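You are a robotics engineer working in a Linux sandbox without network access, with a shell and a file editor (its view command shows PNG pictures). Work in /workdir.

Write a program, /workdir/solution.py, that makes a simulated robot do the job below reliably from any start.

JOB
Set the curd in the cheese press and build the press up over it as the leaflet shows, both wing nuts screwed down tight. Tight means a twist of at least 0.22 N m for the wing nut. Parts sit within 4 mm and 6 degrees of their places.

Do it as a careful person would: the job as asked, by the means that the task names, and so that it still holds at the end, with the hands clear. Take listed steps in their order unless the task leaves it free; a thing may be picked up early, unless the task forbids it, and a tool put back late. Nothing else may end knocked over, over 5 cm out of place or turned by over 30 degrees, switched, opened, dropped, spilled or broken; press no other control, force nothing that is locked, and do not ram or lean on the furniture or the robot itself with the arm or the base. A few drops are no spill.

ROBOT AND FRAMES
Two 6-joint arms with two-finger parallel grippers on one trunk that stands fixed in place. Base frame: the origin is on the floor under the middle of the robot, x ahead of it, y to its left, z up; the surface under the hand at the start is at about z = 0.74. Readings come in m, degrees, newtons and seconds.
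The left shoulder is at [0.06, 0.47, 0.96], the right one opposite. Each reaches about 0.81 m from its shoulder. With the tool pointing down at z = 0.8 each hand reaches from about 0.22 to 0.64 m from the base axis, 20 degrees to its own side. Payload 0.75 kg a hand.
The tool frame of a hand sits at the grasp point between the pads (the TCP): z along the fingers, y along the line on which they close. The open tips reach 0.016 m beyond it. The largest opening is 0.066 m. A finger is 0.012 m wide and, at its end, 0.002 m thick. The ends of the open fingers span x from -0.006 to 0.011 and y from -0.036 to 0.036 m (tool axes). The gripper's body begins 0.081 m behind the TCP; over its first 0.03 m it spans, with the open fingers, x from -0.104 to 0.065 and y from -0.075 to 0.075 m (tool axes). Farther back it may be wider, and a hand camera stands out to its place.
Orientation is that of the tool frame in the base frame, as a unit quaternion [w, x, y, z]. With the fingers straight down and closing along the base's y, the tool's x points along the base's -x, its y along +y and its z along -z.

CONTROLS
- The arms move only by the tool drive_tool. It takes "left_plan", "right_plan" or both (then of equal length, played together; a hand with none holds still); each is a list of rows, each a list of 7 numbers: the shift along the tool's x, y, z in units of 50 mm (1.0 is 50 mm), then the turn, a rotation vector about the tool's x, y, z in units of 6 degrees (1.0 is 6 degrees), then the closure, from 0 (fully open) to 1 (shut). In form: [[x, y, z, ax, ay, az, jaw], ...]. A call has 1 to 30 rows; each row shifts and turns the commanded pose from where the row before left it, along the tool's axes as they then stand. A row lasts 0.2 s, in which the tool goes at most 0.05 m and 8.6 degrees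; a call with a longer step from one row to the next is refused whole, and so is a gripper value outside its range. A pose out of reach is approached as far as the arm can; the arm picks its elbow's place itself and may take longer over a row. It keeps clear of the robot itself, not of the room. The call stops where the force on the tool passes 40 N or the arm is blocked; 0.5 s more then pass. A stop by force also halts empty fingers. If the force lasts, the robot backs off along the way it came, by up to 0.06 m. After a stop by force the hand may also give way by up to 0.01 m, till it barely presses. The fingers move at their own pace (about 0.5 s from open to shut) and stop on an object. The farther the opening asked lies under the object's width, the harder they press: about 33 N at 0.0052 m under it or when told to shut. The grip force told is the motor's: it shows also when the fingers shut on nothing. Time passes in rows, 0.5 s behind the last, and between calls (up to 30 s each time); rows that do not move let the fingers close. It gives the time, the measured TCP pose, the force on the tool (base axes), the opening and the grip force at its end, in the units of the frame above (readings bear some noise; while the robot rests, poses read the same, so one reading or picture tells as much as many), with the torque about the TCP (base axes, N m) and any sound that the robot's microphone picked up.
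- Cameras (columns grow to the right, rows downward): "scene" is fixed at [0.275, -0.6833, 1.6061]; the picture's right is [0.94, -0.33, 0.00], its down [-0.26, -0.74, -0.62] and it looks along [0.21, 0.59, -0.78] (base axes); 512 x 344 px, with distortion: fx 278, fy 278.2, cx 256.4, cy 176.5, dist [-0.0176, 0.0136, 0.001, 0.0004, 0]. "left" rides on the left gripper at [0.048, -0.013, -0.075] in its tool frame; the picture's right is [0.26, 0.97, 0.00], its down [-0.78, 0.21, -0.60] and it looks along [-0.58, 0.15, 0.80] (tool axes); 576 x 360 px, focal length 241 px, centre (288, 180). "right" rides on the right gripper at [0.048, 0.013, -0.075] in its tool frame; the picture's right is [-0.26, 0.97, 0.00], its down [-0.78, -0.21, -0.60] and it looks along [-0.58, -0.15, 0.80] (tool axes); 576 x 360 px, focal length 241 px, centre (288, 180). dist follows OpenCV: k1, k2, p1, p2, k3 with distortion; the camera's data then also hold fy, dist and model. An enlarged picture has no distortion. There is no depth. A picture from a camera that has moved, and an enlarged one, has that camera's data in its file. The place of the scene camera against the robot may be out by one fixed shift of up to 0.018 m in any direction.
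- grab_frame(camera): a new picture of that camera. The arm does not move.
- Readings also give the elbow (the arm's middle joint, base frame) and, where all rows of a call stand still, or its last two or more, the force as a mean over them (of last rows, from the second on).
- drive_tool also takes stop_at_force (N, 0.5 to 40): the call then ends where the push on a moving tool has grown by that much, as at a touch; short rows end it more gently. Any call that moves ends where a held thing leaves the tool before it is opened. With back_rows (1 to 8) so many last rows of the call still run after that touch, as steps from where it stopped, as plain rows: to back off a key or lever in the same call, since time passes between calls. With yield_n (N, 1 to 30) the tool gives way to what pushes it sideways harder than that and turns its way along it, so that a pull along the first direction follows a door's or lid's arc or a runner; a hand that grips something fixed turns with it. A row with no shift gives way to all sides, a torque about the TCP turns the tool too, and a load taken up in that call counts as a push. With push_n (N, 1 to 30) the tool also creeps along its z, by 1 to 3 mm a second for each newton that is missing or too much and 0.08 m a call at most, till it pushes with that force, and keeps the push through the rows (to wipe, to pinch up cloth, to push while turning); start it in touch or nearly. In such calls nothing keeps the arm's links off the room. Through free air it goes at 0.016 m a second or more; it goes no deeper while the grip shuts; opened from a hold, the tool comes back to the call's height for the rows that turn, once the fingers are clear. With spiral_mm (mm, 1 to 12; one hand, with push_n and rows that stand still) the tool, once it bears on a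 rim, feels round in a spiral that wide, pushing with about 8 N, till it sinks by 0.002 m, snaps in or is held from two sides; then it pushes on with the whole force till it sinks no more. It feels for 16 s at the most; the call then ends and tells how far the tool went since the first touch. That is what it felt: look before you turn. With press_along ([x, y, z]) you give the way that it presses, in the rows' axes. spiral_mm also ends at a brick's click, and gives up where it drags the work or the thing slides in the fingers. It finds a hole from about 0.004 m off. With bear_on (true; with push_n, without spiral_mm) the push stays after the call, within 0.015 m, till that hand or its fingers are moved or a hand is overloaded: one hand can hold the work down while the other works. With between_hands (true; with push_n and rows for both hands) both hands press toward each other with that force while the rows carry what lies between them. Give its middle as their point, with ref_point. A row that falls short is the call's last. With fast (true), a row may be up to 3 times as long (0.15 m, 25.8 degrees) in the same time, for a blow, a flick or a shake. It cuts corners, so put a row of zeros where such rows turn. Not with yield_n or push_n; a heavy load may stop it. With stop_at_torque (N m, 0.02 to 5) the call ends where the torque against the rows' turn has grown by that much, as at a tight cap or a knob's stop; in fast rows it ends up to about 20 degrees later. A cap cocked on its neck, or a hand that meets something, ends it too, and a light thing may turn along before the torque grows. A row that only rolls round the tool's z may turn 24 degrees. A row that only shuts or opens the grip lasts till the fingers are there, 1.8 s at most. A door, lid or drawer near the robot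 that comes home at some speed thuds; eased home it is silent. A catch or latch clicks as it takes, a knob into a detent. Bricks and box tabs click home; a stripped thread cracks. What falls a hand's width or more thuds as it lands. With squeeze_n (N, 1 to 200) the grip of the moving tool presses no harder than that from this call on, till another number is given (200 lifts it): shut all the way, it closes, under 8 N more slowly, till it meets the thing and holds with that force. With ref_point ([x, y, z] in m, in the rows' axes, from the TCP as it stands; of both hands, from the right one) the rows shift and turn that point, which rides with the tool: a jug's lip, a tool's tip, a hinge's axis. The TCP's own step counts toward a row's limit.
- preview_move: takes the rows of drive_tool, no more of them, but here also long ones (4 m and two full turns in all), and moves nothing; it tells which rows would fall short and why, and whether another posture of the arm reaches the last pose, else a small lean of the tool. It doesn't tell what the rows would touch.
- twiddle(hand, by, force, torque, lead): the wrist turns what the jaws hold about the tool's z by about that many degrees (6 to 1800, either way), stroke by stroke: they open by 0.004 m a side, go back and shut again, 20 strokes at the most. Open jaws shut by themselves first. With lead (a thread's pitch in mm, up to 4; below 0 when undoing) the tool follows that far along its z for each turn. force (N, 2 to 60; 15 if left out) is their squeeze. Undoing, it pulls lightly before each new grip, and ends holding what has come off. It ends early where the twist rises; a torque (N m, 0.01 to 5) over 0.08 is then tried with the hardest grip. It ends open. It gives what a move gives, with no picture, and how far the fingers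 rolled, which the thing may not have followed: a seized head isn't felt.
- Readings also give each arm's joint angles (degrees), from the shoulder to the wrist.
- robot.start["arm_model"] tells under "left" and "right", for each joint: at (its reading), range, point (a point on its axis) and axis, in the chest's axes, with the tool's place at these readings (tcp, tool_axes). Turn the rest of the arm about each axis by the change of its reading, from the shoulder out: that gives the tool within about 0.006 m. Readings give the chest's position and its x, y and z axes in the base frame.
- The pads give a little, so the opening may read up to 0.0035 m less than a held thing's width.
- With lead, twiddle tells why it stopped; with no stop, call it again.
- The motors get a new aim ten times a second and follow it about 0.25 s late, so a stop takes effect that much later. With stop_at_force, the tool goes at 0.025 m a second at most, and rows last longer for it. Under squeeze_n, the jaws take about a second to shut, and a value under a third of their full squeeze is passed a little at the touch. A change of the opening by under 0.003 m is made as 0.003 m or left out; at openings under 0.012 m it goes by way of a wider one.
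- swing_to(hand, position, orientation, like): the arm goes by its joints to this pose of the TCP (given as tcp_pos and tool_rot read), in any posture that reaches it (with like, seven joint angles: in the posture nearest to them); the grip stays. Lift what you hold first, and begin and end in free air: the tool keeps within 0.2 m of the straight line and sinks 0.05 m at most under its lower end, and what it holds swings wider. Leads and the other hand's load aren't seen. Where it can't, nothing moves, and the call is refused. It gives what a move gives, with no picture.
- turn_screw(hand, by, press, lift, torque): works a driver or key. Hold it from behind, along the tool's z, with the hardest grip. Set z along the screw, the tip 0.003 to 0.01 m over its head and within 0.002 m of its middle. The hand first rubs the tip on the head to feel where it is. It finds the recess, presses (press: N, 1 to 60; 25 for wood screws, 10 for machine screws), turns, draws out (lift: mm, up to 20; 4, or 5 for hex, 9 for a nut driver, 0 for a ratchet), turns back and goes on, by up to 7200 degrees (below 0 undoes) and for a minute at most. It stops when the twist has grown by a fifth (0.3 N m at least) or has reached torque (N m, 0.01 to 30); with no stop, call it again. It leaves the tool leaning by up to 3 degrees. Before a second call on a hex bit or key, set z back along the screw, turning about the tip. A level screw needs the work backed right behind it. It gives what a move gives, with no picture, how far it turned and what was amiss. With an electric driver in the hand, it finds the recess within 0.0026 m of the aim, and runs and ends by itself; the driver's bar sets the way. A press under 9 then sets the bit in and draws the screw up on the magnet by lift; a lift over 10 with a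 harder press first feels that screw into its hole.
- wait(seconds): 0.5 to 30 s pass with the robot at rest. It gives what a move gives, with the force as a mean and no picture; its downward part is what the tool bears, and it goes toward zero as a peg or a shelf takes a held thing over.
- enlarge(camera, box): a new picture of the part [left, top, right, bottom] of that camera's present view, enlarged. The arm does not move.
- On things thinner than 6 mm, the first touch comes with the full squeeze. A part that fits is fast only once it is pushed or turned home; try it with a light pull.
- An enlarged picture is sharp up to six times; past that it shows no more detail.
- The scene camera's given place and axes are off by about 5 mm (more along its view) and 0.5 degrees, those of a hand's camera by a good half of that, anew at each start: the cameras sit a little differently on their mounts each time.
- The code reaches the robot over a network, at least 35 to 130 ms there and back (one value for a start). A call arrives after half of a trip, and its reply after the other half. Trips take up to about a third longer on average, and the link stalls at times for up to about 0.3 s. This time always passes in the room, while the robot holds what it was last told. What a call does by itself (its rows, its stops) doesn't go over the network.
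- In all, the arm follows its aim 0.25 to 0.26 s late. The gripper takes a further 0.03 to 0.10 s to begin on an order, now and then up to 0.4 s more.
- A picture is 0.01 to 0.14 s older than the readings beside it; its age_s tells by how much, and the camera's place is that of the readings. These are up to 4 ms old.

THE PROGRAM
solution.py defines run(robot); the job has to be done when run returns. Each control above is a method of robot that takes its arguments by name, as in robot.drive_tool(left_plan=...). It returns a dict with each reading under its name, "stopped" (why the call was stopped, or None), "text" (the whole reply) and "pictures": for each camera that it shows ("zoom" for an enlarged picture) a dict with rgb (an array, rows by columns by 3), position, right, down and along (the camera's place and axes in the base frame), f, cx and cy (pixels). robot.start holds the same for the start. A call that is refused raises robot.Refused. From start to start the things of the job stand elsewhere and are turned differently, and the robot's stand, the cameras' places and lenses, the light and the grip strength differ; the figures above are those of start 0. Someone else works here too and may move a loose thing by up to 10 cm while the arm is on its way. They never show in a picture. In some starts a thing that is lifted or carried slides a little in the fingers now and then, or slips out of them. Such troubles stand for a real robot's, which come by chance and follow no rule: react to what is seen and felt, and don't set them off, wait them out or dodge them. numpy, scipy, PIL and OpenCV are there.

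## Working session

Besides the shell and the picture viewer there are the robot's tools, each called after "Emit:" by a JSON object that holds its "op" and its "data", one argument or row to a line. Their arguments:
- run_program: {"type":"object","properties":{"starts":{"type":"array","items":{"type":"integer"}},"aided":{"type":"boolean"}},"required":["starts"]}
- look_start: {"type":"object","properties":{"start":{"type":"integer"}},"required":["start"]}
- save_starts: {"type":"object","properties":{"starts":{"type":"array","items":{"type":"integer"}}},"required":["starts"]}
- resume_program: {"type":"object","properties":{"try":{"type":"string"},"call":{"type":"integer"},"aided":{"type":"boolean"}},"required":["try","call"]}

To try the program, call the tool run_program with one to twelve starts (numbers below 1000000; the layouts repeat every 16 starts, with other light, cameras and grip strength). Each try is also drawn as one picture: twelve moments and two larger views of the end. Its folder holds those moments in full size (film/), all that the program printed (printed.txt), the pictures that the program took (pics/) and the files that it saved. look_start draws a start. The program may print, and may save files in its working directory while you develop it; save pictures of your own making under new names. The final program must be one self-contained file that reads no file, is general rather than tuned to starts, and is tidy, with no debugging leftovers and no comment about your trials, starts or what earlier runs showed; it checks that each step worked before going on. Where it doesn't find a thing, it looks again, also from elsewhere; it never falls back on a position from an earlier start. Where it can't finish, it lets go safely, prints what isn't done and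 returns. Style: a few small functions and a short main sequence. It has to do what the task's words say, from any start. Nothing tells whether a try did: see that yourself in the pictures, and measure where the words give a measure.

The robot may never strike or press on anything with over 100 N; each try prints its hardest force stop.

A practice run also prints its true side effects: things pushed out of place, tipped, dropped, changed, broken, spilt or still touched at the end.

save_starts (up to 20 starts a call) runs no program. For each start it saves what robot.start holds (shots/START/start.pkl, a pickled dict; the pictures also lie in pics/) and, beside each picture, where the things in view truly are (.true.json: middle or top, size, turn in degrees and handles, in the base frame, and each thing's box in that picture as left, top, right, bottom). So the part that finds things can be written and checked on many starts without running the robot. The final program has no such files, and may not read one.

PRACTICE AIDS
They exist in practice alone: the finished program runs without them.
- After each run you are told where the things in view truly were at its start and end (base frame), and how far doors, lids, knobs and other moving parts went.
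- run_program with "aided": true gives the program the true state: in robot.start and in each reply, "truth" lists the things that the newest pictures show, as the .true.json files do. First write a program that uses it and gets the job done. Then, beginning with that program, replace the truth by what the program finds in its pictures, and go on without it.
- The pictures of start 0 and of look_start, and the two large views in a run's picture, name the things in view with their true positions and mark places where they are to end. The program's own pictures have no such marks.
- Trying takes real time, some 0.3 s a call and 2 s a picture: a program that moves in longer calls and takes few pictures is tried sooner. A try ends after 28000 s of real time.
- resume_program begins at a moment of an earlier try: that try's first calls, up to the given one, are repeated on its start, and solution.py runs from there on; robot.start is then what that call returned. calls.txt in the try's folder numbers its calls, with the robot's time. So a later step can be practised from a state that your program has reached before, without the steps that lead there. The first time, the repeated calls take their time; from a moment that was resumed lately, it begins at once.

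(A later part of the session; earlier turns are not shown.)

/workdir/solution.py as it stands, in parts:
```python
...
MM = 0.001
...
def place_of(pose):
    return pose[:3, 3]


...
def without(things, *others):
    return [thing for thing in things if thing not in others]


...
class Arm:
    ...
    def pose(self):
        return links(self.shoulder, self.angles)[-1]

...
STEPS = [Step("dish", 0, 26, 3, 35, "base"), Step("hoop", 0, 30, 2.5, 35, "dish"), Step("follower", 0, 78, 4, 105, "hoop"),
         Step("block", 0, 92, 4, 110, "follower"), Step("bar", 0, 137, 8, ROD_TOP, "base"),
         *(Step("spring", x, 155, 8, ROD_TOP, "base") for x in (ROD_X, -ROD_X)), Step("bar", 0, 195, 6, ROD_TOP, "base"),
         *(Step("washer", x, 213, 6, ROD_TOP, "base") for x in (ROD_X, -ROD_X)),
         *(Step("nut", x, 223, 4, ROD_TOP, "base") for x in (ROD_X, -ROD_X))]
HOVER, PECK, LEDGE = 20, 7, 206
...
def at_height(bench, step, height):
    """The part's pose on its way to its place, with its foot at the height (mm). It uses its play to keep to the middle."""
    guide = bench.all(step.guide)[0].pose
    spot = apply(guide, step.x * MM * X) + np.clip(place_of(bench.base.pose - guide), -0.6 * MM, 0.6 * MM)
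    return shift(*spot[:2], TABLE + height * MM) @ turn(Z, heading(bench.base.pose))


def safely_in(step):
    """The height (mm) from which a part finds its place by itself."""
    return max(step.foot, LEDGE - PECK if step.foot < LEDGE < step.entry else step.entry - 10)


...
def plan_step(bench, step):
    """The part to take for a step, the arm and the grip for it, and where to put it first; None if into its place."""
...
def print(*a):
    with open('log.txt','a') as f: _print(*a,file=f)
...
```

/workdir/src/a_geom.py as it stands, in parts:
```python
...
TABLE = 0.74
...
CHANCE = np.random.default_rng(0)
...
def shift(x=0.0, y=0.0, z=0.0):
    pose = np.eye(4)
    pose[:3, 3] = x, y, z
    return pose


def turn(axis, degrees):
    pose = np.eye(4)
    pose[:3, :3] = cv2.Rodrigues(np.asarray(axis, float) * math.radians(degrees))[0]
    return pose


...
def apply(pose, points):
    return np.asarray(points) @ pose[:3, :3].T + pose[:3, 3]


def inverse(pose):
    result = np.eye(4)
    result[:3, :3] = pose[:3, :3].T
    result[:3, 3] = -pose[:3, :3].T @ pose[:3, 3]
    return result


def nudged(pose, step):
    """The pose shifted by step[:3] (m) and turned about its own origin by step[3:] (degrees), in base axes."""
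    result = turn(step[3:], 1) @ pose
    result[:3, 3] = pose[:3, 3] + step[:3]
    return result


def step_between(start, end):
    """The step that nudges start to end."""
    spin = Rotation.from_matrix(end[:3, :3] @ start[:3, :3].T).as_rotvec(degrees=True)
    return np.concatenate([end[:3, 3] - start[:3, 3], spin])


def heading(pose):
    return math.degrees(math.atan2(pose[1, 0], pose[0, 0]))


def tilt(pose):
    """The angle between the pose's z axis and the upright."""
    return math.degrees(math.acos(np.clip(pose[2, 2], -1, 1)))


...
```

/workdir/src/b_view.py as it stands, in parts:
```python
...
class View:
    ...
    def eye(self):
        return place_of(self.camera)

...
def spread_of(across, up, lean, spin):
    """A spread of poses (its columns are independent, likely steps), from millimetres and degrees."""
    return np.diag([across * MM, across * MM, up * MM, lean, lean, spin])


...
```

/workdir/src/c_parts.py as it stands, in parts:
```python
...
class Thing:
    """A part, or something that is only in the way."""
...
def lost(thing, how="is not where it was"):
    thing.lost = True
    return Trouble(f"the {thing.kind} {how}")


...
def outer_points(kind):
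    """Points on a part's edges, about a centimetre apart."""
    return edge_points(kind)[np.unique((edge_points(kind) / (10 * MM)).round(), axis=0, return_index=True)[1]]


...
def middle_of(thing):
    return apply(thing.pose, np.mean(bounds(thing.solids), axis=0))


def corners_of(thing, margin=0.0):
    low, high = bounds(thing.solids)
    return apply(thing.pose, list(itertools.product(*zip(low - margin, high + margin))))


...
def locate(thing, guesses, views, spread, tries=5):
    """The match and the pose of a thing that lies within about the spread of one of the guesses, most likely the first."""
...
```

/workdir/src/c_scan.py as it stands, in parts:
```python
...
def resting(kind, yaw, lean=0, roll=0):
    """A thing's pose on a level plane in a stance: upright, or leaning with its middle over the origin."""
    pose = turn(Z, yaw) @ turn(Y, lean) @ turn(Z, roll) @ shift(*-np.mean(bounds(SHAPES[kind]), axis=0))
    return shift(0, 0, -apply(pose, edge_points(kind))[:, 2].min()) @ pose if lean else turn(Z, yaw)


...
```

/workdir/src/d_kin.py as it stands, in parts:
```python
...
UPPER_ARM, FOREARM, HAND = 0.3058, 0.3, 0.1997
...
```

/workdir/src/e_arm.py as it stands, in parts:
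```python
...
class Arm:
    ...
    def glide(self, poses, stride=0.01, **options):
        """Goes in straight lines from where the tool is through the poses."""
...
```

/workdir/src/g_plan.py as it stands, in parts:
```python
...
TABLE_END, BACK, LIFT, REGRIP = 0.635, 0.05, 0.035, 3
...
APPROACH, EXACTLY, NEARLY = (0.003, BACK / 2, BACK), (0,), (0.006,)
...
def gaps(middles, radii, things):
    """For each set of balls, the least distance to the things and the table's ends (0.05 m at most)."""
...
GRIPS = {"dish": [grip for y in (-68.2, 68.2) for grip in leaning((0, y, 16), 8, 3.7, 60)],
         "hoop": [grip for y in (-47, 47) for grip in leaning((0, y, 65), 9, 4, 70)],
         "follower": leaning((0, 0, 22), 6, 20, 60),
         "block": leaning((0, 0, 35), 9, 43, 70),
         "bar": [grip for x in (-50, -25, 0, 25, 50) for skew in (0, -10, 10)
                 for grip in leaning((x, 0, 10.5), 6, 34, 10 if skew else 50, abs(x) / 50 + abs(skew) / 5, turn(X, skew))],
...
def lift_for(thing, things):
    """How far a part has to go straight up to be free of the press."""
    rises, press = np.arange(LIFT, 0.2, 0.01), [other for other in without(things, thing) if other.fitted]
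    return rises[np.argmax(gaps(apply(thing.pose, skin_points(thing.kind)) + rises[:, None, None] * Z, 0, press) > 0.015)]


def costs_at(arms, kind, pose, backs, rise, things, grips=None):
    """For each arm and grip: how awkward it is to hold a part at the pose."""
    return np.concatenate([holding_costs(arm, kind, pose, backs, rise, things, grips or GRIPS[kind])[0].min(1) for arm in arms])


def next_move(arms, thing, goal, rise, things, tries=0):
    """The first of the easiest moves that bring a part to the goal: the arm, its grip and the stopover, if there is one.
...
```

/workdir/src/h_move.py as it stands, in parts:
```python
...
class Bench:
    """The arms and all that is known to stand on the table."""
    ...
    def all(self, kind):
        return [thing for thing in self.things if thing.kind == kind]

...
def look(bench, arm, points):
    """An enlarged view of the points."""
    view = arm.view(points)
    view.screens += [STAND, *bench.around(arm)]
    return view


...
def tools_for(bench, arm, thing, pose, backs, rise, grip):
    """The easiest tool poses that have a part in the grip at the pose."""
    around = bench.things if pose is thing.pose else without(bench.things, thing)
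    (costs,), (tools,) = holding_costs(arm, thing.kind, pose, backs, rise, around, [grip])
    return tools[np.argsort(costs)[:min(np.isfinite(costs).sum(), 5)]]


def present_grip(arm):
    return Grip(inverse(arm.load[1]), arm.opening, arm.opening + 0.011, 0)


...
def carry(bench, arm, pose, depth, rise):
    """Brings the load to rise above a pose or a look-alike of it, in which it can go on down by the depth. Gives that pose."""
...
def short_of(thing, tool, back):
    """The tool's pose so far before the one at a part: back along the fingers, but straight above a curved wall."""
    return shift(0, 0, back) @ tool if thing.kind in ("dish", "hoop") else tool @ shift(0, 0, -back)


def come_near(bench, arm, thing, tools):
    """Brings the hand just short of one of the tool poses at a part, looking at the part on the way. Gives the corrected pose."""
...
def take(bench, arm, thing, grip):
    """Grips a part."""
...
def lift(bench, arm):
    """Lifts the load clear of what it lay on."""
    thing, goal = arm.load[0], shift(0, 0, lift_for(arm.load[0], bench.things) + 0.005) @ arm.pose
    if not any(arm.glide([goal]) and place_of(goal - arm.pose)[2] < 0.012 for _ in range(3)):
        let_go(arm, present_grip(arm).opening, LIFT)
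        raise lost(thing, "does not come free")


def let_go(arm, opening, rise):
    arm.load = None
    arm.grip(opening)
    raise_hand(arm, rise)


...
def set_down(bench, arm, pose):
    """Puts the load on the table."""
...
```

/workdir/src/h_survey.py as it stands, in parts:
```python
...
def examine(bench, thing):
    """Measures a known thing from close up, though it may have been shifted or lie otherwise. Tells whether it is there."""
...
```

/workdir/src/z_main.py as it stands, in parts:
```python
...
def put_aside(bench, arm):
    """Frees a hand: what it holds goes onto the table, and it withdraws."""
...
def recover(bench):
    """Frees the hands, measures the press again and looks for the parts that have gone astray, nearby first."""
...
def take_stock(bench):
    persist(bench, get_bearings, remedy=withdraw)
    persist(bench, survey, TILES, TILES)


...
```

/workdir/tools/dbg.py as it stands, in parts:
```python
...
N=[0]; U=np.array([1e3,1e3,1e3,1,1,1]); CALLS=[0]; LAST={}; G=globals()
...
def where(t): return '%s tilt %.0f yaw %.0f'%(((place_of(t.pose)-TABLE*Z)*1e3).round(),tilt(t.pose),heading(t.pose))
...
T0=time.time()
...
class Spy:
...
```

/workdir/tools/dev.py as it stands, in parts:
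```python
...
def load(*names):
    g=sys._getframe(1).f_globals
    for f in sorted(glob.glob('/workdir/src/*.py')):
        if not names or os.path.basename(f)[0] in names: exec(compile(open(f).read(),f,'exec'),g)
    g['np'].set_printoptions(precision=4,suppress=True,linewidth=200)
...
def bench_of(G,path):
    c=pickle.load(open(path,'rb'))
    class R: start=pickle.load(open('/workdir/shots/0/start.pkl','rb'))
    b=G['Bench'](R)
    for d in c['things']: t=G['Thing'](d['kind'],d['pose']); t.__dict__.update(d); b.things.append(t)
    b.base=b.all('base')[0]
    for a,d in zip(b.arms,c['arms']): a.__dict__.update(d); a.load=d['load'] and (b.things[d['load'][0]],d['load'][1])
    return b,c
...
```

```bash
cd /workdir/tools; cat > t36.py <<'E'
from dev import *
load()
np.set_printoptions(precision=1,suppress=True)
for run in sys.argv[1:]:
    f=glob.glob(f'/workdir/runs/{run}/ck*_step10.pkl')[0]; b,c=bench_of(globals(),f); step=STEPS[10]
    t,arm,g,stop=plan_step(b,step); print(run,t.pose[:3].round(3).tolist(),arm.side,place_of(g.pose)*1e3,g.drawback)
    goal=at_height(b,step,safely_in(step)); grips=GRIPS['nut'][:58]
    first=costs_at([arm],'nut',t.pose,APPROACH,lift_for(t,b.things),b.things,grips)
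    last=costs_at([arm],'nut',goal,EXACTLY,(step.entry-safely_in(step)+HOVER)*MM,without(b.things,t),grips)
    d=np.array([g.drawback for g in grips])
    for r in (first,last,d): print(r.reshape(2,-1)[:,4:25])
E
OMP_NUM_THREADS=1 python3 t36.py 044_start62 046_start72 046_start64; grep -n '"nut"' ../src_old46/g_plan.py ../runs/044_start62/solution.py | grep leaning
```

```text
044_start62 [[0.202, 0.626, 0.753, 0.394], [0.236, 0.715, -0.658, -0.237], [-0.95, 0.311, -0.003, 0.748]] right [-12.4   0.   23.9] 4.419753086419753
[[inf 4.3 inf inf inf inf inf inf inf inf inf inf inf inf inf inf inf inf inf 4.4 inf]
 [3.2 1.9 2.3 3.1 4.  inf inf inf inf inf inf inf inf inf inf inf 4.6 3.4 2.4 2.  3.2]]
[[inf 1.7 0.7 0.4 1.  inf inf inf inf inf inf inf inf inf inf inf 1.3 0.5 0.7 2.  inf]
 [inf 1.7 0.7 0.4 0.8 inf inf inf inf inf inf inf inf inf inf inf 1.1 0.4 0.7 inf inf]]
[[4.9 4.  3.2 2.4 1.8 1.2 0.8 0.4 0.2 0.  0.  0.  0.2 0.4 0.8 1.2 1.8 2.4 3.2 4.  4.9]
 [6.9 6.  5.2 4.4 3.8 3.2 2.8 2.4 2.2 2.  2.  2.  2.2 2.4 2.8 3.2 3.8 4.4 5.2 6.  6.9]]
046_start72 [[-0.029, 0.912, 0.409, 0.607], [0.03, 0.41, -0.912, -0.093], [-0.999, -0.014, -0.039, 0.749]] right [18.2  3.   5.5] 2.4444444444444446
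[[inf inf inf inf inf inf inf inf inf inf inf inf inf inf inf inf inf inf inf inf inf]
 [inf inf inf inf inf inf inf inf inf inf inf inf inf inf inf inf inf inf inf inf inf]]
[[3.7 1.6 0.9 0.4 0.2 0.5 inf inf inf inf inf inf inf inf inf 0.7 0.3 0.4 0.9 2.1 inf]
 [3.7 1.5 0.8 0.4 0.2 0.4 inf inf inf inf inf inf inf inf inf 0.6 0.3 0.4 0.8 2.  inf]]
[[4.9 4.  3.2 2.4 1.8 1.2 0.8 0.4 0.2 0.  0.  0.  0.2 0.4 0.8 1.2 1.8 2.4 3.2 4.  4.9]
 [6.9 6.  5.2 4.4 3.8 3.2 2.8 2.4 2.2 2.  2.  2.  2.2 2.4 2.8 3.2 3.8 4.4 5.2 6.  6.9]]
046_start64 [[0.027, 0.789, 0.614, 0.578], [-0.017, 0.614, -0.789, -0.028], [-1.0, 0.011, 0.029, 0.748]] right [12.7  9.9 10.1] 5.290123456790123
[[inf inf inf inf inf inf inf inf inf inf inf inf inf inf inf inf inf inf inf inf inf]
 [inf inf inf inf inf inf inf inf inf inf inf inf inf inf inf inf inf inf inf inf inf]]
[[1.6 0.8 0.5 0.4 0.3 0.1 0.  0.7 inf inf inf inf inf 0.9 0.3 0.3 0.4 0.4 0.6 0.9 2. ]
 [1.6 0.8 0.5 0.4 0.3 0.  0.  0.7 inf inf inf inf inf 0.9 0.3 0.3 0.3 0.4 0.6 0.9 2. ]]
[[4.9 4.  3.2 2.4 1.8 1.2 0.8 0.4 0.2 0.  0.  0.  0.2 0.4 0.8 1.2 1.8 2.4 3.2 4.  4.9]
 [6.9 6.  5.2 4.4 3.8 3.2 2.8 2.4 2.2 2.  2.  2.  2.2 2.4 2.8 3.2 3.8 4.4 5.2 6.  6.9]]
../src_old46/g_plan.py:100:         "nut": [*leaning((0, 0, 15.5), 4, 41, 140), *leaning((0, 0, 15.5), 1.5, 41, 140, 2),
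../runs/044_start62/solution.py:930:         "nut": [*leaning((0, 0, 15.5), 4, 41, 140), *leaning((0, 0, 15.5), 1.5, 41, 140, 2),
```

```bash
cd /workdir; cat tools/aid.py; cat tools/build.py; cat tools/x20.py
```

```text
KINDS={'base':'base','dish':'dish','hoop':'hoop','follower':'follower','block':'block','bar':'bar','spring':'spring','washer':'washer','nut':'nut','board':'board','leaflet':'leaflet'}
def true_things(truth,nutsign=1):
    out=[]; seen=set()
    for t in truth:
        k=t['name'].split()[-1]; key=(k,tuple(t['centre']))
        if k not in KINDS or key in seen: continue
        seen.add(key); lo,hi=bounds(SHAPES[k])
        if k=='nut': T=shift(*t['centre'])@turn(Z,t['yaw']-90+(0 if nutsign>0 else 180))@turn(Y,t['tilt'])@shift(0,0,-.0103)
        elif t['tilt']>5: T=shift(*t['centre'])@turn(Z,t['yaw'])@turn(Y,t['tilt'])@shift(0,0,-hi[2]/2)
        else: T=shift(*t['centre'][:2],t['foot_top_z'][0])@turn(Z,t['yaw'])
        out.append(Thing(k,T))
    if not any(t.kind=='leaflet' for t in out): out.append(Thing('leaflet',shift(.78,-.3,TABLE)@turn(Z,-90)))
    return out
import glob,sys,base64
args=[a for a in sys.argv[1:] if not a.endswith('.pkl')]; cks=[a for a in sys.argv[1:] if a.endswith('.pkl')]
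src=''.join(open(f).read() for f in sorted(glob.glob('/workdir/src/*.py')))
for f in args: src+='\n\n'+open(f).read()
if args: src+='\nCHECKPOINT=%r\n'%(base64.b64encode(open(cks[0],'rb').read()) if cks else None)
open('/workdir/solution.py','w').write(src); compile(src,'solution.py','exec'); print(len(src.splitlines()),'lines')
# resume later than the checkpoint: re-read the arms; stop after the given step
CAP=1500
_restore=restore
def restore(bench,c):
    r=_restore(bench,c)
    for a in bench.arms:
        q=a.readings; a.load=None; a.read(bench.robot.start)
        if abs(q-a.readings).max()>1: a.aim=a.readings
    bench.tries['x']+=1
    return r
@wrap
def _fit_part(f,bench,step):
    if STEPS.index(step)>7: raise Cap()
    f(bench,step)
@wrap
def _tip_over(f,bench,thing):
    print('TIP',where(thing),'call',CALLS[0]); f(bench,thing); print('TIPPED',where(thing),'call',CALLS[0])
```

```bash
cd /workdir; cat > tools/x21.py <<'E'
CAP=1250
VAR=[None]
def in_hand(bench,arm,nut,tag):
    v=look(bench,arm,corners_of(nut,0.01)); s,P=locate(nut,[nut.pose,nut.pose@turn(Z,12),nut.pose@turn(Z,-12)],[v],spread_of(2,2,8,8))
    L=apply(inverse(arm.pose)@P,np.array([[0,y,z] for y in(-20.5,20.5) for z in(11.8,19.3)])*MM)*1e3
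    print('   HAND',tag,'m %.2f'%s,'depth',(16-L[:,2]).round(1),'x',L[:,0].round(1),'open %.1f'%(arm.opening*1e3),'o%d'%N[0])
def take2(bench,arm,thing,grip,dz,slow):
    arm.grip(grip.opening)
    tool=come_near(bench,arm,thing,tools_for(bench,arm,thing,thing.pose,APPROACH,lift_for(thing,bench.things),grip))
    f0=arm.force[2]
    arm.glide([shift(0,0,dz*MM)@short_of(thing,tool,-MM)],0.003,learn=0)
    tips=apply(arm.pose,np.array([[x,y*arm.opening/2/MM,16] for y in(-1,1) for x in(-1.3,8.7)])*MM)
    print('   AT off',(place_of(arm.pose-tool)*1e3).round(1),'tips z',((tips[:,2]-TABLE)*1e3).round(1),'nut z %.1f'%((middle_of(thing)[2]-TABLE)*1e3),'roll %.0f'%np.degrees(np.arcsin(thing.pose[2,1])),'dF %.1f'%(arm.force[2]-f0))
    in_hand(bench,arm,thing,'before')
    off=step_between(np.eye(4),inverse(tool)@arm.pose)*[1,0,1,0,1,0]
    if slow: arm.grip(0,squeeze_n=5)
    arm.grip(0,squeeze_n=200)
    in_hand(bench,arm,thing,'shut')
    if not max(grip.width-5*MM,0.8*MM)<arm.opening<grip.width+2*MM:
        let_go(arm,grip.opening,LIFT); raise lost(thing,'was missed by the fingers')
    arm.load=thing,inverse(grip.pose@nudged(np.eye(4),off)); thing.pose=arm.pose@arm.load[1]
def trial(bench,k):
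    step=STEPS[10]; goal=at_height(bench,step,safely_in(step))
    for _ in range(4):
        for nut in sorted(bench.all('nut'),key=lambda t:CHANCE.uniform()):
            move=next_move(bench.arms,nut,goal,(step.entry-safely_in(step)+HOVER)*MM,bench.things,1)
            if move: break
        arm,grip,stop=move
        if stop is None: break
        take(bench,arm,nut,grip); lift(bench,arm); set_down(bench,arm,stop)
        if not examine(bench,nut): raise lost(nut)
    dz,slow=[(0,0),(-3,0),(-3,1),(0,1)][k%4]
    print('TRIAL',k,'dz',dz,'slow',slow,where(nut),arm.side,'lean',round(180-tilt(grip.pose)),(place_of(grip.pose)*1e3).round(),'call',CALLS[0])
    home=nut.pose
    take2(bench,arm,nut,grip,dz,slow); lift(bench,arm); in_hand(bench,arm,nut,'lifted')
    carry(bench,arm,shift(0,0,0.03)@goal,0,HOVER*MM); in_hand(bench,arm,nut,'carried'); print('   OK')
    for _ in range(30):
        spot=shift(*CHANCE.uniform(-.03,.03,2),0)@shift(*middle_of(Thing('nut',home))[:2],TABLE) if _<20 else shift(*CHANCE.uniform((.26,-.3),(.45,.3)),TABLE)
        pose=spot@resting('nut',int(heading(home)+CHANCE.normal()*(15 if _<20 else 180)),90,int(CHANCE.choice([-17,17])))
        if gaps(apply(pose,outer_points('nut')),0,without(bench.things,nut))>.015 and len(tools_for(bench,arm,nut,pose,NEARLY,LIFT,present_grip(arm))):
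            set_down(bench,arm,pose); nut.lost=not examine(bench,nut); return
    put_aside(bench,arm)
def run(robot):
    robot=Spy(robot); bench=Bench(robot)
    try:
        take_stock(bench)
        for k in range(40):
            try:
                if any(t.lost for t in bench.things): recover(bench)
                trial(bench,k)
            except Trouble:
                for t in bench.all('nut'):
                    if t.lost and not any(a.load for a in bench.arms): t.lost=not examine(bench,t)
                for a in bench.arms: put_aside(bench,a)
    except Cap: pass
    except Exception: print(traceback.format_exc())
    print('END',CALLS,'t %.0f'%(time.time()-T0))
E
python3 tools/build.py tools/dbg.py tools/x21.py; grep -n "^def heading" -A6 src/a_geom.py
```

```text
2222 lines
65:def heading(pose):
66-    return math.degrees(math.atan2(pose[1, 0], pose[0, 0]))
67-
68-
69-def tilt(pose):
70-    """The angle between the pose's z axis and the upright."""
71-    return math.degrees(math.acos(np.clip(pose[2, 2], -1, 1)))
```

Emit:
{"op": "run_program", "data": {
  "starts": [64,66,73],
  "aided": true
}}

```text
start 64: the program ran to its end; ended at 1307 s after 528 calls; force stops 0; side effects: cheese nut0 is still touched; cheese nut0 does not stay where it was left; picture: runs/049_start64/film.png
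truly, at the start (base frame, m): press base middle [0.425, -0.034, 0.857], turned -95.0 degrees; whey dish middle [0.323, 0.253, 0.752], turned 163.0 degrees; curd hoop middle [0.631, 0.119, 0.777], turned -166.0 degrees; round follower middle [0.601, 0.397, 0.756], turned 79.0 degrees; pusher block middle [0.238, 0.01, 0.762], turned -37.0 degrees; cross bar middle [0.226, -0.338, 0.749], turned -80.0 degrees; coil spring middle [0.553, -0.181, 0.76], turned -81.0 degrees; coil spring middle [0.598, -0.303, 0.76], turned -8.0 degrees; cross bar middle [0.348, -0.36, 0.749], turned -85.0 degrees; brass washer middle [0.505, -0.347, 0.757], turned -73.0 degrees; brass washer middle [0.521, -0.4, 0.757], turned -73.0 degrees; wing nut middle [0.587, -0.033, 0.748], turned 37.0 degrees; wing nut middle [0.251, -0.112, 0.748], turned 26.0 degrees; press parts board middle [0.475, -0.335, 0.751], turned -73.0 degrees; leaflet middle [0.741, -0.32, 0.873], turned -89.0 degrees
truly, at the end (base frame, m): press base middle [0.425, -0.034, 0.857], turned -95.0 degrees; whey dish middle [0.323, 0.253, 0.752], turned 163.0 degrees; curd hoop middle [0.631, 0.119, 0.777], turned -166.0 degrees; round follower middle [0.601, 0.397, 0.756], turned 79.0 degrees; pusher block middle [0.238, 0.01, 0.762], turned -37.0 degrees; cross bar middle [0.226, -0.338, 0.749], turned -80.0 degrees; coil spring middle [0.553, -0.181, 0.76], turned -81.0 degrees; coil spring middle [0.598, -0.303, 0.76], turned -8.0 degrees; cross bar middle [0.348, -0.36, 0.749], turned -85.0 degrees; brass washer middle [0.505, -0.347, 0.757], turned -73.0 degrees; brass washer middle [0.521, -0.4, 0.757], turned -73.0 degrees; wing nut middle [0.435, 0.059, 1.025], turned 99.0 degrees; wing nut middle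 [0.194, -0.21, 0.747], turned 6.0 degrees

start 66: the program ran to its end; ended at 1345 s after 584 calls; force stops 0; side effects: none; picture: runs/049_start66/film.png
truly, at the start (base frame, m): press base middle [0.456, -0.005, 0.857], turned 98.0 degrees; whey dish middle [0.314, 0.252, 0.752], turned -79.0 degrees; curd hoop middle [0.497, 0.244, 0.777], turned -53.0 degrees; round follower middle [0.486, 0.405, 0.756], turned 93.0 degrees; pusher block middle [0.367, 0.461, 0.762], turned 46.0 degrees; cross bar middle [0.306, -0.266, 0.749], turned -92.0 degrees; coil spring middle [0.224, -0.128, 0.76], turned 169.0 degrees; coil spring middle [0.572, -0.232, 0.76], turned 12.0 degrees; cross bar middle [0.257, 0.017, 0.749], turned -84.0 degrees; brass washer middle [0.451, -0.342, 0.757], turned -85.0 degrees; brass washer middle [0.456, -0.397, 0.757], turned -85.0 degrees; wing nut middle [0.546, -0.317, 0.748], turned 51.0 degrees; wing nut middle [0.366, -0.396, 0.747], turned -118.0 degrees; press parts board middle [0.424, -0.324, 0.751], turned -85.0 degrees; leaflet middle [0.723, -0.205, 0.873], turned -91.0 degrees
truly, at the end (base frame, m): press base middle [0.456, -0.005, 0.857], turned 98.0 degrees; whey dish middle [0.314, 0.252, 0.752], turned -79.0 degrees; curd hoop middle [0.497, 0.244, 0.777], turned -53.0 degrees; round follower middle [0.486, 0.405, 0.756], turned 93.0 degrees; pusher block middle [0.367, 0.461, 0.762], turned 46.0 degrees; cross bar middle [0.306, -0.266, 0.749], turned -92.0 degrees; coil spring middle [0.224, -0.128, 0.76], turned 169.0 degrees; coil spring middle [0.572, -0.232, 0.76], turned 12.0 degrees; cross bar middle [0.257, 0.017, 0.749], turned -84.0 degrees; brass washer middle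 [0.453, -0.341, 0.757], turned -85.0 degrees; brass washer middle [0.458, -0.396, 0.757], turned -85.0 degrees; wing nut middle [0.466, -0.485, 0.748], turned 135.0 degrees; wing nut middle [0.538, -0.466, 0.748], turned -89.0 degrees; press parts board middle [0.426, -0.324, 0.751], turned -85.0 degrees; leaflet middle [0.726, -0.206, 0.873], turned -90.0 degrees

start 73: the program ran to its end; ended at 1394 s after 611 calls; force stops 0; side effects: none; picture: runs/049_start73/film.png
truly, at the start (base frame, m): press base middle [0.358, -0.09, 0.857], turned -97.0 degrees; whey dish middle [0.336, 0.141, 0.752], turned -88.0 degrees; curd hoop middle [0.569, 0.178, 0.777], turned 17.0 degrees; round follower middle [0.323, 0.324, 0.756], turned -149.0 degrees; pusher block middle [0.567, 0.06, 0.762], turned -168.0 degrees; cross bar middle [0.232, -0.419, 0.749], turned -91.0 degrees; coil spring middle [0.506, -0.293, 0.76], turned 95.0 degrees; coil spring middle [0.409, -0.534, 0.76], turned 14.0 degrees; cross bar middle [0.304, -0.427, 0.749], turned -90.0 degrees; brass washer middle [0.436, -0.398, 0.757], turned -90.0 degrees; brass washer middle [0.436, -0.453, 0.757], turned -90.0 degrees; wing nut middle [0.352, -0.5, 0.748], turned -91.0 degrees; wing nut middle [0.383, -0.396, 0.756], turned 176.0 degrees; press parts board middle [0.411, -0.378, 0.751], turned -90.0 degrees; leaflet middle [0.651, -0.388, 0.873], turned -97.0 degrees
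truly, at the end (base frame, m): press base middle [0.358, -0.09, 0.857], turned -97.0 degrees; whey dish middle [0.336, 0.141, 0.752], turned -88.0 degrees; curd hoop middle [0.569, 0.178, 0.777], turned 17.0 degrees; round follower middle [0.323, 0.324, 0.756], turned -149.0 degrees; pusher block middle [0.567, 0.06, 0.762], turned -168.0 degrees; cross bar middle [0.232, -0.419, 0.749], turned -91.0 degrees; coil spring middle [0.506, -0.293, 0.76], turned 95.0 degrees; coil spring middle [0.409, -0.534, 0.76], turned 14.0 degrees; cross bar middle [0.304, -0.427, 0.749], turned -90.0 degrees; brass washer middle [0.436, -0.398, 0.757], turned -90.0 degrees; brass washer middle [0.436, -0.453, 0.757], turned -90.0 degrees; wing nut middle [0.459, 0.248, 0.748], turned -171.0 degrees; wing nut middle [0.236, 0.002, 0.75], turned -91.0 degrees; press parts board middle [0.411, -0.378, 0.751], turned -90.0 degrees
```

```bash
cd /workdir; for s in 64 66 73; do echo "== $s"; grep -E "TRIAL|  AT off|HAND|OK$|TROUBLE|Traceback|Error" runs/049_start$s/log.txt | sed -E 's/ +/ /g; s/ in \[.*//; s/ x \[[^]]*\]//' | awk '/^TRIAL/{printf "\n"} {printf "%s | ", $0}' | sed -E 's/HAND //g' | fold -w 400; echo; done
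```

```text
== 64

TRIAL 0 dz 0 slow 0 [ 243. -102. 9.] tilt 91 yaw 114 right lean 50 [-7. 0. 26.] call 180 | TROUBLE the nut is not where it was call 183 | 
TRIAL 1 dz -3 slow 0 [ 509. -505. 8.] tilt 89 yaw -113 right lean 80 [15. 0. 14.] call 256 |  AT off [0.4 1.7 2.4] tips z [20.9 19.4 4.6 3.1] nut z 10.9 roll 20 dF 16.8 |  before m 0.60 depth [-1.4 -0.3 -2.4 -1.3] open 48.4 o57 |  shut m 0.05 depth [6.1 8. 6.1 8.1] open 9.6 o58 | TROUBLE the nut was missed by the fingers call 269 | 
TRIAL 2 dz -3 slow 1 [ 516. -511. 8.] tilt 90 yaw -71 right lean 80 [15. 0. 14.] call 275 |  AT off [-0.5 2.4 1.1] tips z [19.7 18.1 4.8 3.2] nut z 11.8 roll 18 dF 12.4 |  before m 0.63 depth [-0.5 0.7 -1.5 -0.4] open 48.6 o63 |  shut m 0.59 depth [1.7 3.2 2.7 4.1] open 40.0 o64 |  lifted m 0.54 depth [0.9 2.3 0.3 1.7] open 40.0 o65 |  carried m 0.57 depth [0.8 2.3 0.7 2.3] open 40.0 o67 |  OK | 
TRIAL 3 dz 0 slow 1 [ 489. -517. 7.] tilt 86 yaw 28 right lean 80 [15. 0. 14.] call 306 |  AT off [ 1.9 -0.1 2.3] tips z [ 4.3 3.4 18.6 17.6] nut z 9.8 roll 18 dF 6.5 |  before m 0.58 depth [-1.8 -0.7 -1.3 -0.3] open 48.2 o73 |  shut m 0.53 depth [-0.3 0.8 0.3 1.4] open 40.0 o74 |  lifted m 0.53 depth [-1.2 -0. -1.9 -0.7] open 40.0 o75 |  carried m 0.58 depth [-0.7 0.5 -1.1 0. ] open 40.0 o77 |  O
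K | 
TRIAL 4 dz 0 slow 0 [ 488. -506. 9.] tilt 90 yaw -50 right lean 70 [-12. 0. 24.] call 336 |  AT off [ 2.2 -0.7 2.5] tips z [ 3.6 6.8 18.3 21.5] nut z 11.5 roll -18 dF 13.1 |  before m 0.71 depth [-2. 0.6 -4. -1.4] open 48.6 o83 |  shut m 0.69 depth [-1.4 1. -1.7 0.7] open 39.6 o84 |  lifted m 0.61 depth [-2.7 0.1 -1.8 1. ] open 39.6 o85 |  carried m 0.80 depth [-3.6 -1.2 -1.2 1.2] open 39.6 o87 | 
 OK | 
TRIAL 5 dz -3 slow 0 [ 472. -483. 8.] tilt 90 yaw 56 right lean 80 [-14. 0. 22.] call 365 |  AT off [ 0.4 -0.7 3.2] tips z [ 3.1 4.7 17.3 18.9] nut z 9.3 roll 17 dF 14.8 |  before m 0.62 depth [-1.6 -0.1 -1.1 0.4] open 48.8 o93 |  shut m 0.61 depth [ 3.7 5.7 -3.6 -1.6] open 39.8 o94 |  lifted m 0.63 depth [ 0.2 1.8 -1.7 -0.2] open 39.8 o95 |  carried m 0.70 depth [ 0.2 1.8 -1. 0.7] open 39.8 o97 |
  OK | 
TRIAL 6 dz -3 slow 1 [ 507. -508. 8.] tilt 90 yaw 45 right lean 80 [15. 0. 14.] call 411 |  AT off [-1.1 -0.5 1. ] tips z [ 4.3 2.7 18.9 17.3] nut z 11.2 roll -17 dF 18.9 |  before m 0.61 depth [-1.2 -0.1 -1.3 -0.1] open 49.6 o108 |  shut m 0.60 depth [2.4 3.7 2.5 3.7] open 39.8 o109 |  lifted m 0.64 depth [1.7 2.9 0.8 2. ] open 39.8 o110 |  carried m 0.63 depth [1.8 3. 2. 3.2] open 39.8 o112 |  O
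K | 
TRIAL 7 dz 0 slow 1 [ 505. -509. 8.] tilt 90 yaw 45 right lean 80 [15. 0. 14.] call 462 |  AT off [-0.7 0.2 1.1] tips z [ 4.8 3.1 18.7 17. ] nut z 11.2 roll -16 dF 9.1 |  before m 0.60 depth [-0.6 0.6 -1.1 0.1] open 48.8 o123 |  shut m 0.58 depth [1.1 2.3 1. 2.2] open 39.8 o124 |  lifted m 0.58 depth [0.4 1.8 0.8 2.2] open 39.8 o125 |  carried m 0.63 depth [1. 2.3 2. 3.4] open 39.8 o127 |  OK | 
TRIAL 8 dz 0 slow 0 [ 472. -506. 9.] tilt 88 yaw -46 right lean 50 [-9. 0. 28.] call 492 |  AT off [2.8 2.4 4.4] tips z [ 4.3 10.2 17.9 23.8] nut z 10.7 roll -17 dF 2.1 |  before m 0.71 depth [-5.2 -0.6 -7.2 -2.5] open 48.8 o133 |  shut m 0.01 depth [-4.6 0. -4.1 0.5] open 9.2 o134 | TROUBLE the nut was missed by the fingers call 505 | 
TRIAL 9 dz -3 slow 0 [ 472. -511. 8.] tilt 89 yaw 100 right lean 70 [-12. 0. 24.] call 511 |  AT off [ 2.4 -1.1 2.1] tips z [ 3.6 6.7 16.9 20. ] nut z 11.1 roll 16 dF 10.9 |  before m 0.70 depth [-3.5 -0.9 -1. 1.5] open 48.6 o139 |  shut m 0.71 depth [-5.1 -2.8 0.9 3.2] open 39.8 o140 |  lifted m 0.68 depth [-2.3 0.2 -1.1 1.4] open 39.8 o141 |  carried m 0.80 depth [-2.6 -0.3 -0.7 1.6] open 39.8 o
143 |  OK | 
== 66

TRIAL 0 dz 0 slow 0 [ 542. -309. 8.] tilt 88 yaw -41 right lean 70 [13. 0. 16.] call 176 |  AT off [-0.3 -0.1 0.7] tips z [6.8 3.8 7.1 4.1] nut z 8.3 roll -0 dF 3.8 |  before m 0.57 depth [2.3 4.7 4. 6.4] open 49.0 o27 |  shut m 0.57 depth [3.1 5.5 4.1 6.6] open 39.7 o28 |  lifted m 0.47 depth [3.8 6.1 2.6 4.9] open 39.7 o29 |  carried m 0.62 depth [4.5 7. 4.8 7.3] open 39.7 o31 |  OK | 
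TRIAL 1 dz -3 slow 0 [ 380. -400. 13.] tilt 123 yaw -27 right lean 80 [15. 0. 14.] call 205 |  AT off [-2. 2.2 -0.7] tips z [7.2 0.3 7.6 0.8] nut z 8.6 roll -0 dF 21.0 |  before m 0.69 depth [-0.4 1. -0.1 1.3] open 48.6 o37 |  shut m 0.60 depth [1.1 2.7 2.2 3.7] open 39.9 o38 |  lifted m 0.60 depth [-0.3 1.2 0.5 2. ] open 39.9 o39 | TROUBLE the nut slipped out of the fingers call 218 | 
TRIAL 2 dz -3 slow 1 [ 508. -296. 9.] tilt 89 yaw -118 right lean 60 [-11. 0. 26.] call 241 |  AT off [ 1.4 -0. 2.2] tips z [ 1.4 6.1 15.4 20.1] nut z 9.7 roll -17 dF 12.0 |  before m 0.69 depth [-1.2 2.5 -4.3 -0.6] open 48.8 o48 |  shut m 0.65 depth [-0.5 3.2 -3.4 0.3] open 39.7 o49 |  lifted m 0.59 depth [-2.4 1.3 -2. 1.7] open 39.7 o50 |  carried m 0.68 depth [-3.4 0.3 -0.2 3.5] open 39.7 o52 |
  OK | 
TRIAL 3 dz 0 slow 1 [ 538. -260. 8.] tilt 89 yaw -16 right lean 50 [-9. 0. 28.] call 297 |  AT off [ 0.9 -1.6 4.1] tips z [ 1.7 7.7 16.5 22.5] nut z 9.0 roll 18 dF 9.5 |  before m 0.72 depth [-5. -0.3 -3.6 1.2] open 49.6 o63 |  shut m 0.13 depth [-0.8 3.9 1.1 5.8] open 9.3 o64 | TROUBLE the nut was missed by the fingers call 312 | 
TRIAL 4 dz 0 slow 0 [ 469. -506. 8.] tilt 90 yaw -137 right lean 50 [-9. 0. 28.] call 367 |  AT off [0. 5.5 3.2] tips z [ 1.2 7.4 14.2 20.4] nut z 8.7 roll 16 dF 17.2 |  before m 0.71 depth [-7.7 -2.8 -4.7 0.1] open 47.3 o79 |  shut m 0.09 depth [-1.4 3.6 -0.7 4.2] open 9.7 o80 | TROUBLE the nut was missed by the fingers call 382 | 
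TRIAL 5 dz -3 slow 0 [ 542. -471. 9.] tilt 90 yaw 0 right lean 50 [-7. 0. 26.] call 430 |  AT off [1.1 5.1 4.6] tips z [ 1.5 7.9 10.6 17. ] nut z 7.6 roll -11 dF 14.7 |  before m 0.68 depth [-2.5 2.5 -6.8 -1.9] open 47.9 o95 |  shut m 0.03 depth [ 3. 7.8 -5.4 -0.7] open 0.0 o96 | TROUBLE the nut was missed by the fingers call 443 | 
TRIAL 6 dz -3 slow 1 [ 556. -497. 8.] tilt 88 yaw 57 right lean 80 [12. 0. 14.] call 449 |  AT off [-1.6 0.4 4.1] tips z [ 2.2 0.9 17.4 16.1] nut z 8.6 roll -18 dF 25.0 |  before m 0.57 depth [-1.1 -0.1 -0.5 0.5] open 49.4 o101 |  shut m 0.63 depth [2.6 3.9 2. 3.3] open 40.1 o102 |  lifted m 0.56 depth [ 1. 2.4 -0.2 1.3] open 40.1 o103 |  carried m 0.60 depth [0.5 1.9 0. 1.4] open 40.1 o105 |  OK 
| 
TRIAL 7 dz 0 slow 1 [ 527. -483. 8.] tilt 90 yaw 156 right lean 80 [-14. 0. 22.] call 481 |  AT off [0.9 0.3 1.1] tips z [ 1.1 2.7 15.3 17. ] nut z 9.4 roll 18 dF 5.0 |  before m 0.64 depth [-1.7 -0.3 1.2 2.6] open 47.5 o111 |  shut m 0.68 depth [ 6. 8. -2.2 -0.2] open 39.7 o112 |  lifted m 0.68 depth [0.7 2.1 0.1 1.4] open 39.7 o113 |  carried m 0.68 depth [-0.2 1.2 -0.6 0.9] open 39.7 o115 |  OK
 | 
TRIAL 8 dz 0 slow 0 [ 461. -491. 8.] tilt 90 yaw 178 right lean 50 [-9. 0. 28.] call 512 |  AT off [1.1 4. 4.1] tips z [ 1.8 7.9 15.8 21.9] nut z 8.8 roll 17 dF 8.7 |  before m 0.71 depth [-7.2 -2.4 -4.9 -0. ] open 49.2 o121 |  shut m 0.03 depth [-1. 4.4 0.5 5.8] open 9.9 o122 | TROUBLE the nut was missed by the fingers call 525 | 
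TRIAL 9 dz -3 slow 0 [ 543. -471. 8.] tilt 88 yaw 171 right lean 70 [-12. 0. 24.] call 553 |  AT off [1.7 2.6 1.2] tips z [ 1.1 4.1 15. 18. ] nut z 9.5 roll 17 dF 10.7 |  before m 0.69 depth [-3.1 -0.7 -1.1 1.3] open 47.9 o132 |  shut m 0.67 depth [-0.7 2. -0.4 2.3] open 40.1 o133 |  lifted m 0.62 depth [-1.8 1.2 -1. 2. ] open 40.1 o134 |  carried m 0.67 depth [-2.6 0.3 0.3 3.1] open 39.7 o136 |  
OK | 
TRIAL 10 dz -3 slow 1 [ 465. -492. 8.] tilt 89 yaw 132 right lean 70 [-12. 0. 24.] call 583 | 
== 73

TRIAL 0 dz 0 slow 0 [ 370. -500. 8.] tilt 89 yaw 92 right lean 80 [15. 0. 14.] call 177 |  AT off [-0.6 0.2 0.6] tips z [ 1.8 0.3 17.3 15.8] nut z 9.6 roll -19 dF 16.6 |  before m 0.63 depth [0.5 1.6 1. 2.1] open 48.6 o27 |  shut m 0.65 depth [1.6 2.6 2.6 3.6] open 39.8 o28 |  lifted m 0.62 depth [1.5 2.6 0.6 1.7] open 39.8 o29 |  carried m 0.63 depth [1.3 2.8 0.6 2.1] open 39.8 o31 |  OK | 
TRIAL 1 dz -3 slow 0 [229. 3. 8.] tilt 90 yaw -91 left lean 80 [15. 0. 14.] call 209 |  AT off [0.8 0.6 1.7] tips z [ 2.3 0.6 18.4 16.7] nut z 9.2 roll -19 dF 14.1 |  before m 0.59 depth [-1.9 -0.6 -0.1 1.2] open 50.0 o37 |  shut m 0.56 depth [1.1 2.4 1.6 2.9] open 39.8 o38 |  lifted m 0.63 depth [ 0.9 2.3 -0.3 1.1] open 39.8 o39 |  carried m 0.67 depth [1.4 3.2 0.4 2.3] open 39.8 o41 |  OK | 
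TRIAL 2 dz -3 slow 1 [ 385. -409. 16.] tilt 91 yaw -116 right lean 50 [-7. 0. 26.] call 236 |  AT off [-0.5 -1. -3. ] tips z [ 8.8 15.3 9.1 15.6] nut z 18.3 roll 0 dF 2.0 |  before m 0.69 depth [ 3.6 8.5 5.9 10.8] open 49.0 o47 |  shut m 0.63 depth [ 7.9 12.8 2.7 7.5] open 39.4 o48 |  lifted m 0.69 depth [ 8.3 13.2 1.7 6.6] open 39.4 o49 |  carried m 0.63 depth [ 7.8 12.7 1.5 6.4] open 39.4 o51 | 
 OK | 
TRIAL 3 dz 0 slow 1 [ 522. -336. -0.] tilt 0 yaw 42 right lean 20 [-1. 0. 28.] call 266 | TROUBLE the nut is not where it was call 269 | 
TRIAL 4 dz 0 slow 0 [ 494. -396. 0.] tilt 0 yaw 37 right lean 20 [-1. 0. 28.] call 301 |  AT off [-0.3 -0.2 -1.9] tips z [12.3 8.9 12.5 9.1] nut z 11.0 roll -0 dF -1.7 |  before m 0.64 depth [2.3 9.2 2.2 9.1] open 49.0 o65 |  shut m 0.60 depth [ 3.9 11. 3.1 10.1] open 39.8 o66 |  lifted m 0.61 depth [2.3 9.3 2.8 9.8] open 39.8 o67 |  carried m 0.63 depth [1.2 8.2 1.8 8.7] open 39.8 o69 |  OK | 
TRIAL 5 dz -3 slow 0 [239. -0. -0.] tilt 0 yaw -0 left lean 20 [-1. 0. 28.] call 374 |  AT off [-0.5 -0.1 -3.1] tips z [12. 8.6 12.1 8.7] nut z 11.8 roll 0 dF 3.8 |  before m 0.56 depth [ 2.5 9.5 4.6 11.5] open 48.6 o85 |  shut m 0.57 depth [ 6.1 13.1 7.4 14.3] open 39.8 o86 |  lifted m 0.59 depth [ 6.3 13.3 5.4 12.4] open 39.8 o87 |  carried m 0.60 depth [ 6.3 13.4 6.3 13.3] open 39.8 o89 |  OK |
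 
TRIAL 6 dz -3 slow 1 [393. 252. 8.] tilt 89 yaw -42 left lean 80 [-14. 0. 22.] call 406 |  AT off [0.5 0.4 2.2] tips z [18.6 20.2 2.6 4.1] nut z 10.5 roll -18 dF 19.7 |  before m 0.63 depth [ 0.2 1.9 -1.5 0.2] open 50.0 o95 |  shut m 0.50 depth [-2.7 -1.2 4.9 6.5] open 39.8 o96 |  lifted m 0.65 depth [-4. -3. 2.7 3.7] open 40.1 o97 |  carried m 0.72 depth [0.4 1.5 0.1 1.2] open 40.1 o99 |  OK | 
TRIAL 7 dz 0 slow 1 [239. -1. 0.] tilt 0 yaw -3 left lean 20 [-1. 0. 28.] call 434 |  AT off [ 0.2 0.5 -1.2] tips z [14.4 11.1 14.5 11.1] nut z 12.3 roll 0 dF 8.1 |  before m 0.56 depth [0.4 7.4 2.4 9.4] open 49.0 o105 |  shut m 0.55 depth [ 4. 11.1 4.4 11.4] open 40.1 o106 |  lifted m 0.59 depth [ 3.2 10.2 2.4 9.4] open 40.1 o107 |  carried m 0.62 depth [ 3.7 10.7 3.5 10.6] open 40.1 o109 |  OK |
 
TRIAL 8 dz 0 slow 0 [412. 270. 8.] tilt 89 yaw -149 left lean 80 [15. 0. 14.] call 463 |  AT off [1.4 0.3 1.7] tips z [ 4. 2.6 19.1 17.6] nut z 10.4 roll -18 dF 4.1 |  before m 0.65 depth [-1. 0.2 -0.2 1. ] open 48.6 o115 |  shut m 0.64 depth [-0. 0.8 1.8 2.6] open 40.1 o116 |  lifted m 0.55 depth [-0. 1.2 0.7 1.9] open 40.1 o117 |  carried m 0.64 depth [1.9 3. 0.5 1.7] open 40.1 o119 |  OK | 
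TRIAL 9 dz -3 slow 0 [238. -1. -0.] tilt 0 yaw 178 right lean 20 [-1. 0. 28.] call 490 |  AT off [ 0.3 0.3 -3.1] tips z [10.2 6.8 10.4 7. ] nut z 10.1 roll 0 dF 0.4 |  before m 0.48 depth [ 3.8 10.8 3.9 10.9] open 49.0 o125 |  shut m 0.51 depth [ 5.3 12.4 4.5 11.6] open 39.8 o126 |  lifted m 0.52 depth [ 5.4 12.4 3.9 11. ] open 39.8 o127 |  carried m 0.67 depth [ 5.9 13. 5.6 12.7] open 39.8 o129 |
  OK | 
TRIAL 10 dz -3 slow 1 [240. 2. -0.] tilt 0 yaw 179 left lean 20 [-1. 0. 28.] call 521 |  AT off [ 0.6 -0.7 -3.8] tips z [11.6 8.2 11.6 8.2] nut z 12.1 roll 0 dF 6.7 |  before m 0.59 depth [ 4.4 11.3 2.2 9.1] open 49.0 o135 |  shut m 0.57 depth [ 6.2 13.2 5.7 12.7] open 40.1 o136 |  lifted m 0.61 depth [ 5.2 12.2 4.9 11.8] open 40.1 o137 |  carried m 0.60 depth [ 5.6 12.7 5.1 12.2] open 40.1 o139 |
  OK | 
TRIAL 11 dz 0 slow 1 [238. -2. -0.] tilt 0 yaw 177 left lean 20 [-1. 0. 28.] call 551 |  AT off [ 0.8 0.2 -1.7] tips z [11.7 8.3 11.6 8.2] nut z 10.0 roll -0 dF 0.1 |  before m 0.57 depth [2.8 9.8 2. 9.1] open 49.0 o145 |  shut m 0.56 depth [ 6.1 13.1 6.3 13.4] open 40.1 o146 |  lifted m 0.47 depth [ 2.9 9.8 4.5 11.3] open 40.1 o147 |  carried m 0.60 depth [ 4.9 12. 5.7 12.8] open 40.1 o149 |  OK 
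| 
TRIAL 12 dz 0 slow 0 [446. 280. 9.] tilt 89 yaw 118 left lean 90 [12. 0. 12.] call 581 |  AT off [-0.7 0.7 3.2] tips z [18.6 18.8 2.4 2.6] nut z 11.1 roll -19 dF 17.0 |  before m 0.64 depth [1.8 1.7 1. 0.9] open 50.0 o155 |  shut m 0.65 depth [3.4 3.4 1.9 1.8] open 39.8 o156 |  lifted m 0.71 depth [1.7 1.6 1.8 1.7] open 39.8 o157 |  carried m 0.65 depth [2.5 2.5 2.5 2.5] open 39.8 o159 |  OK | 
TRIAL 13 dz -3 slow 0 [241. 1. 0.] tilt 0 yaw -180 left lean 20 [-1. 0. 28.] call 608 | 
```

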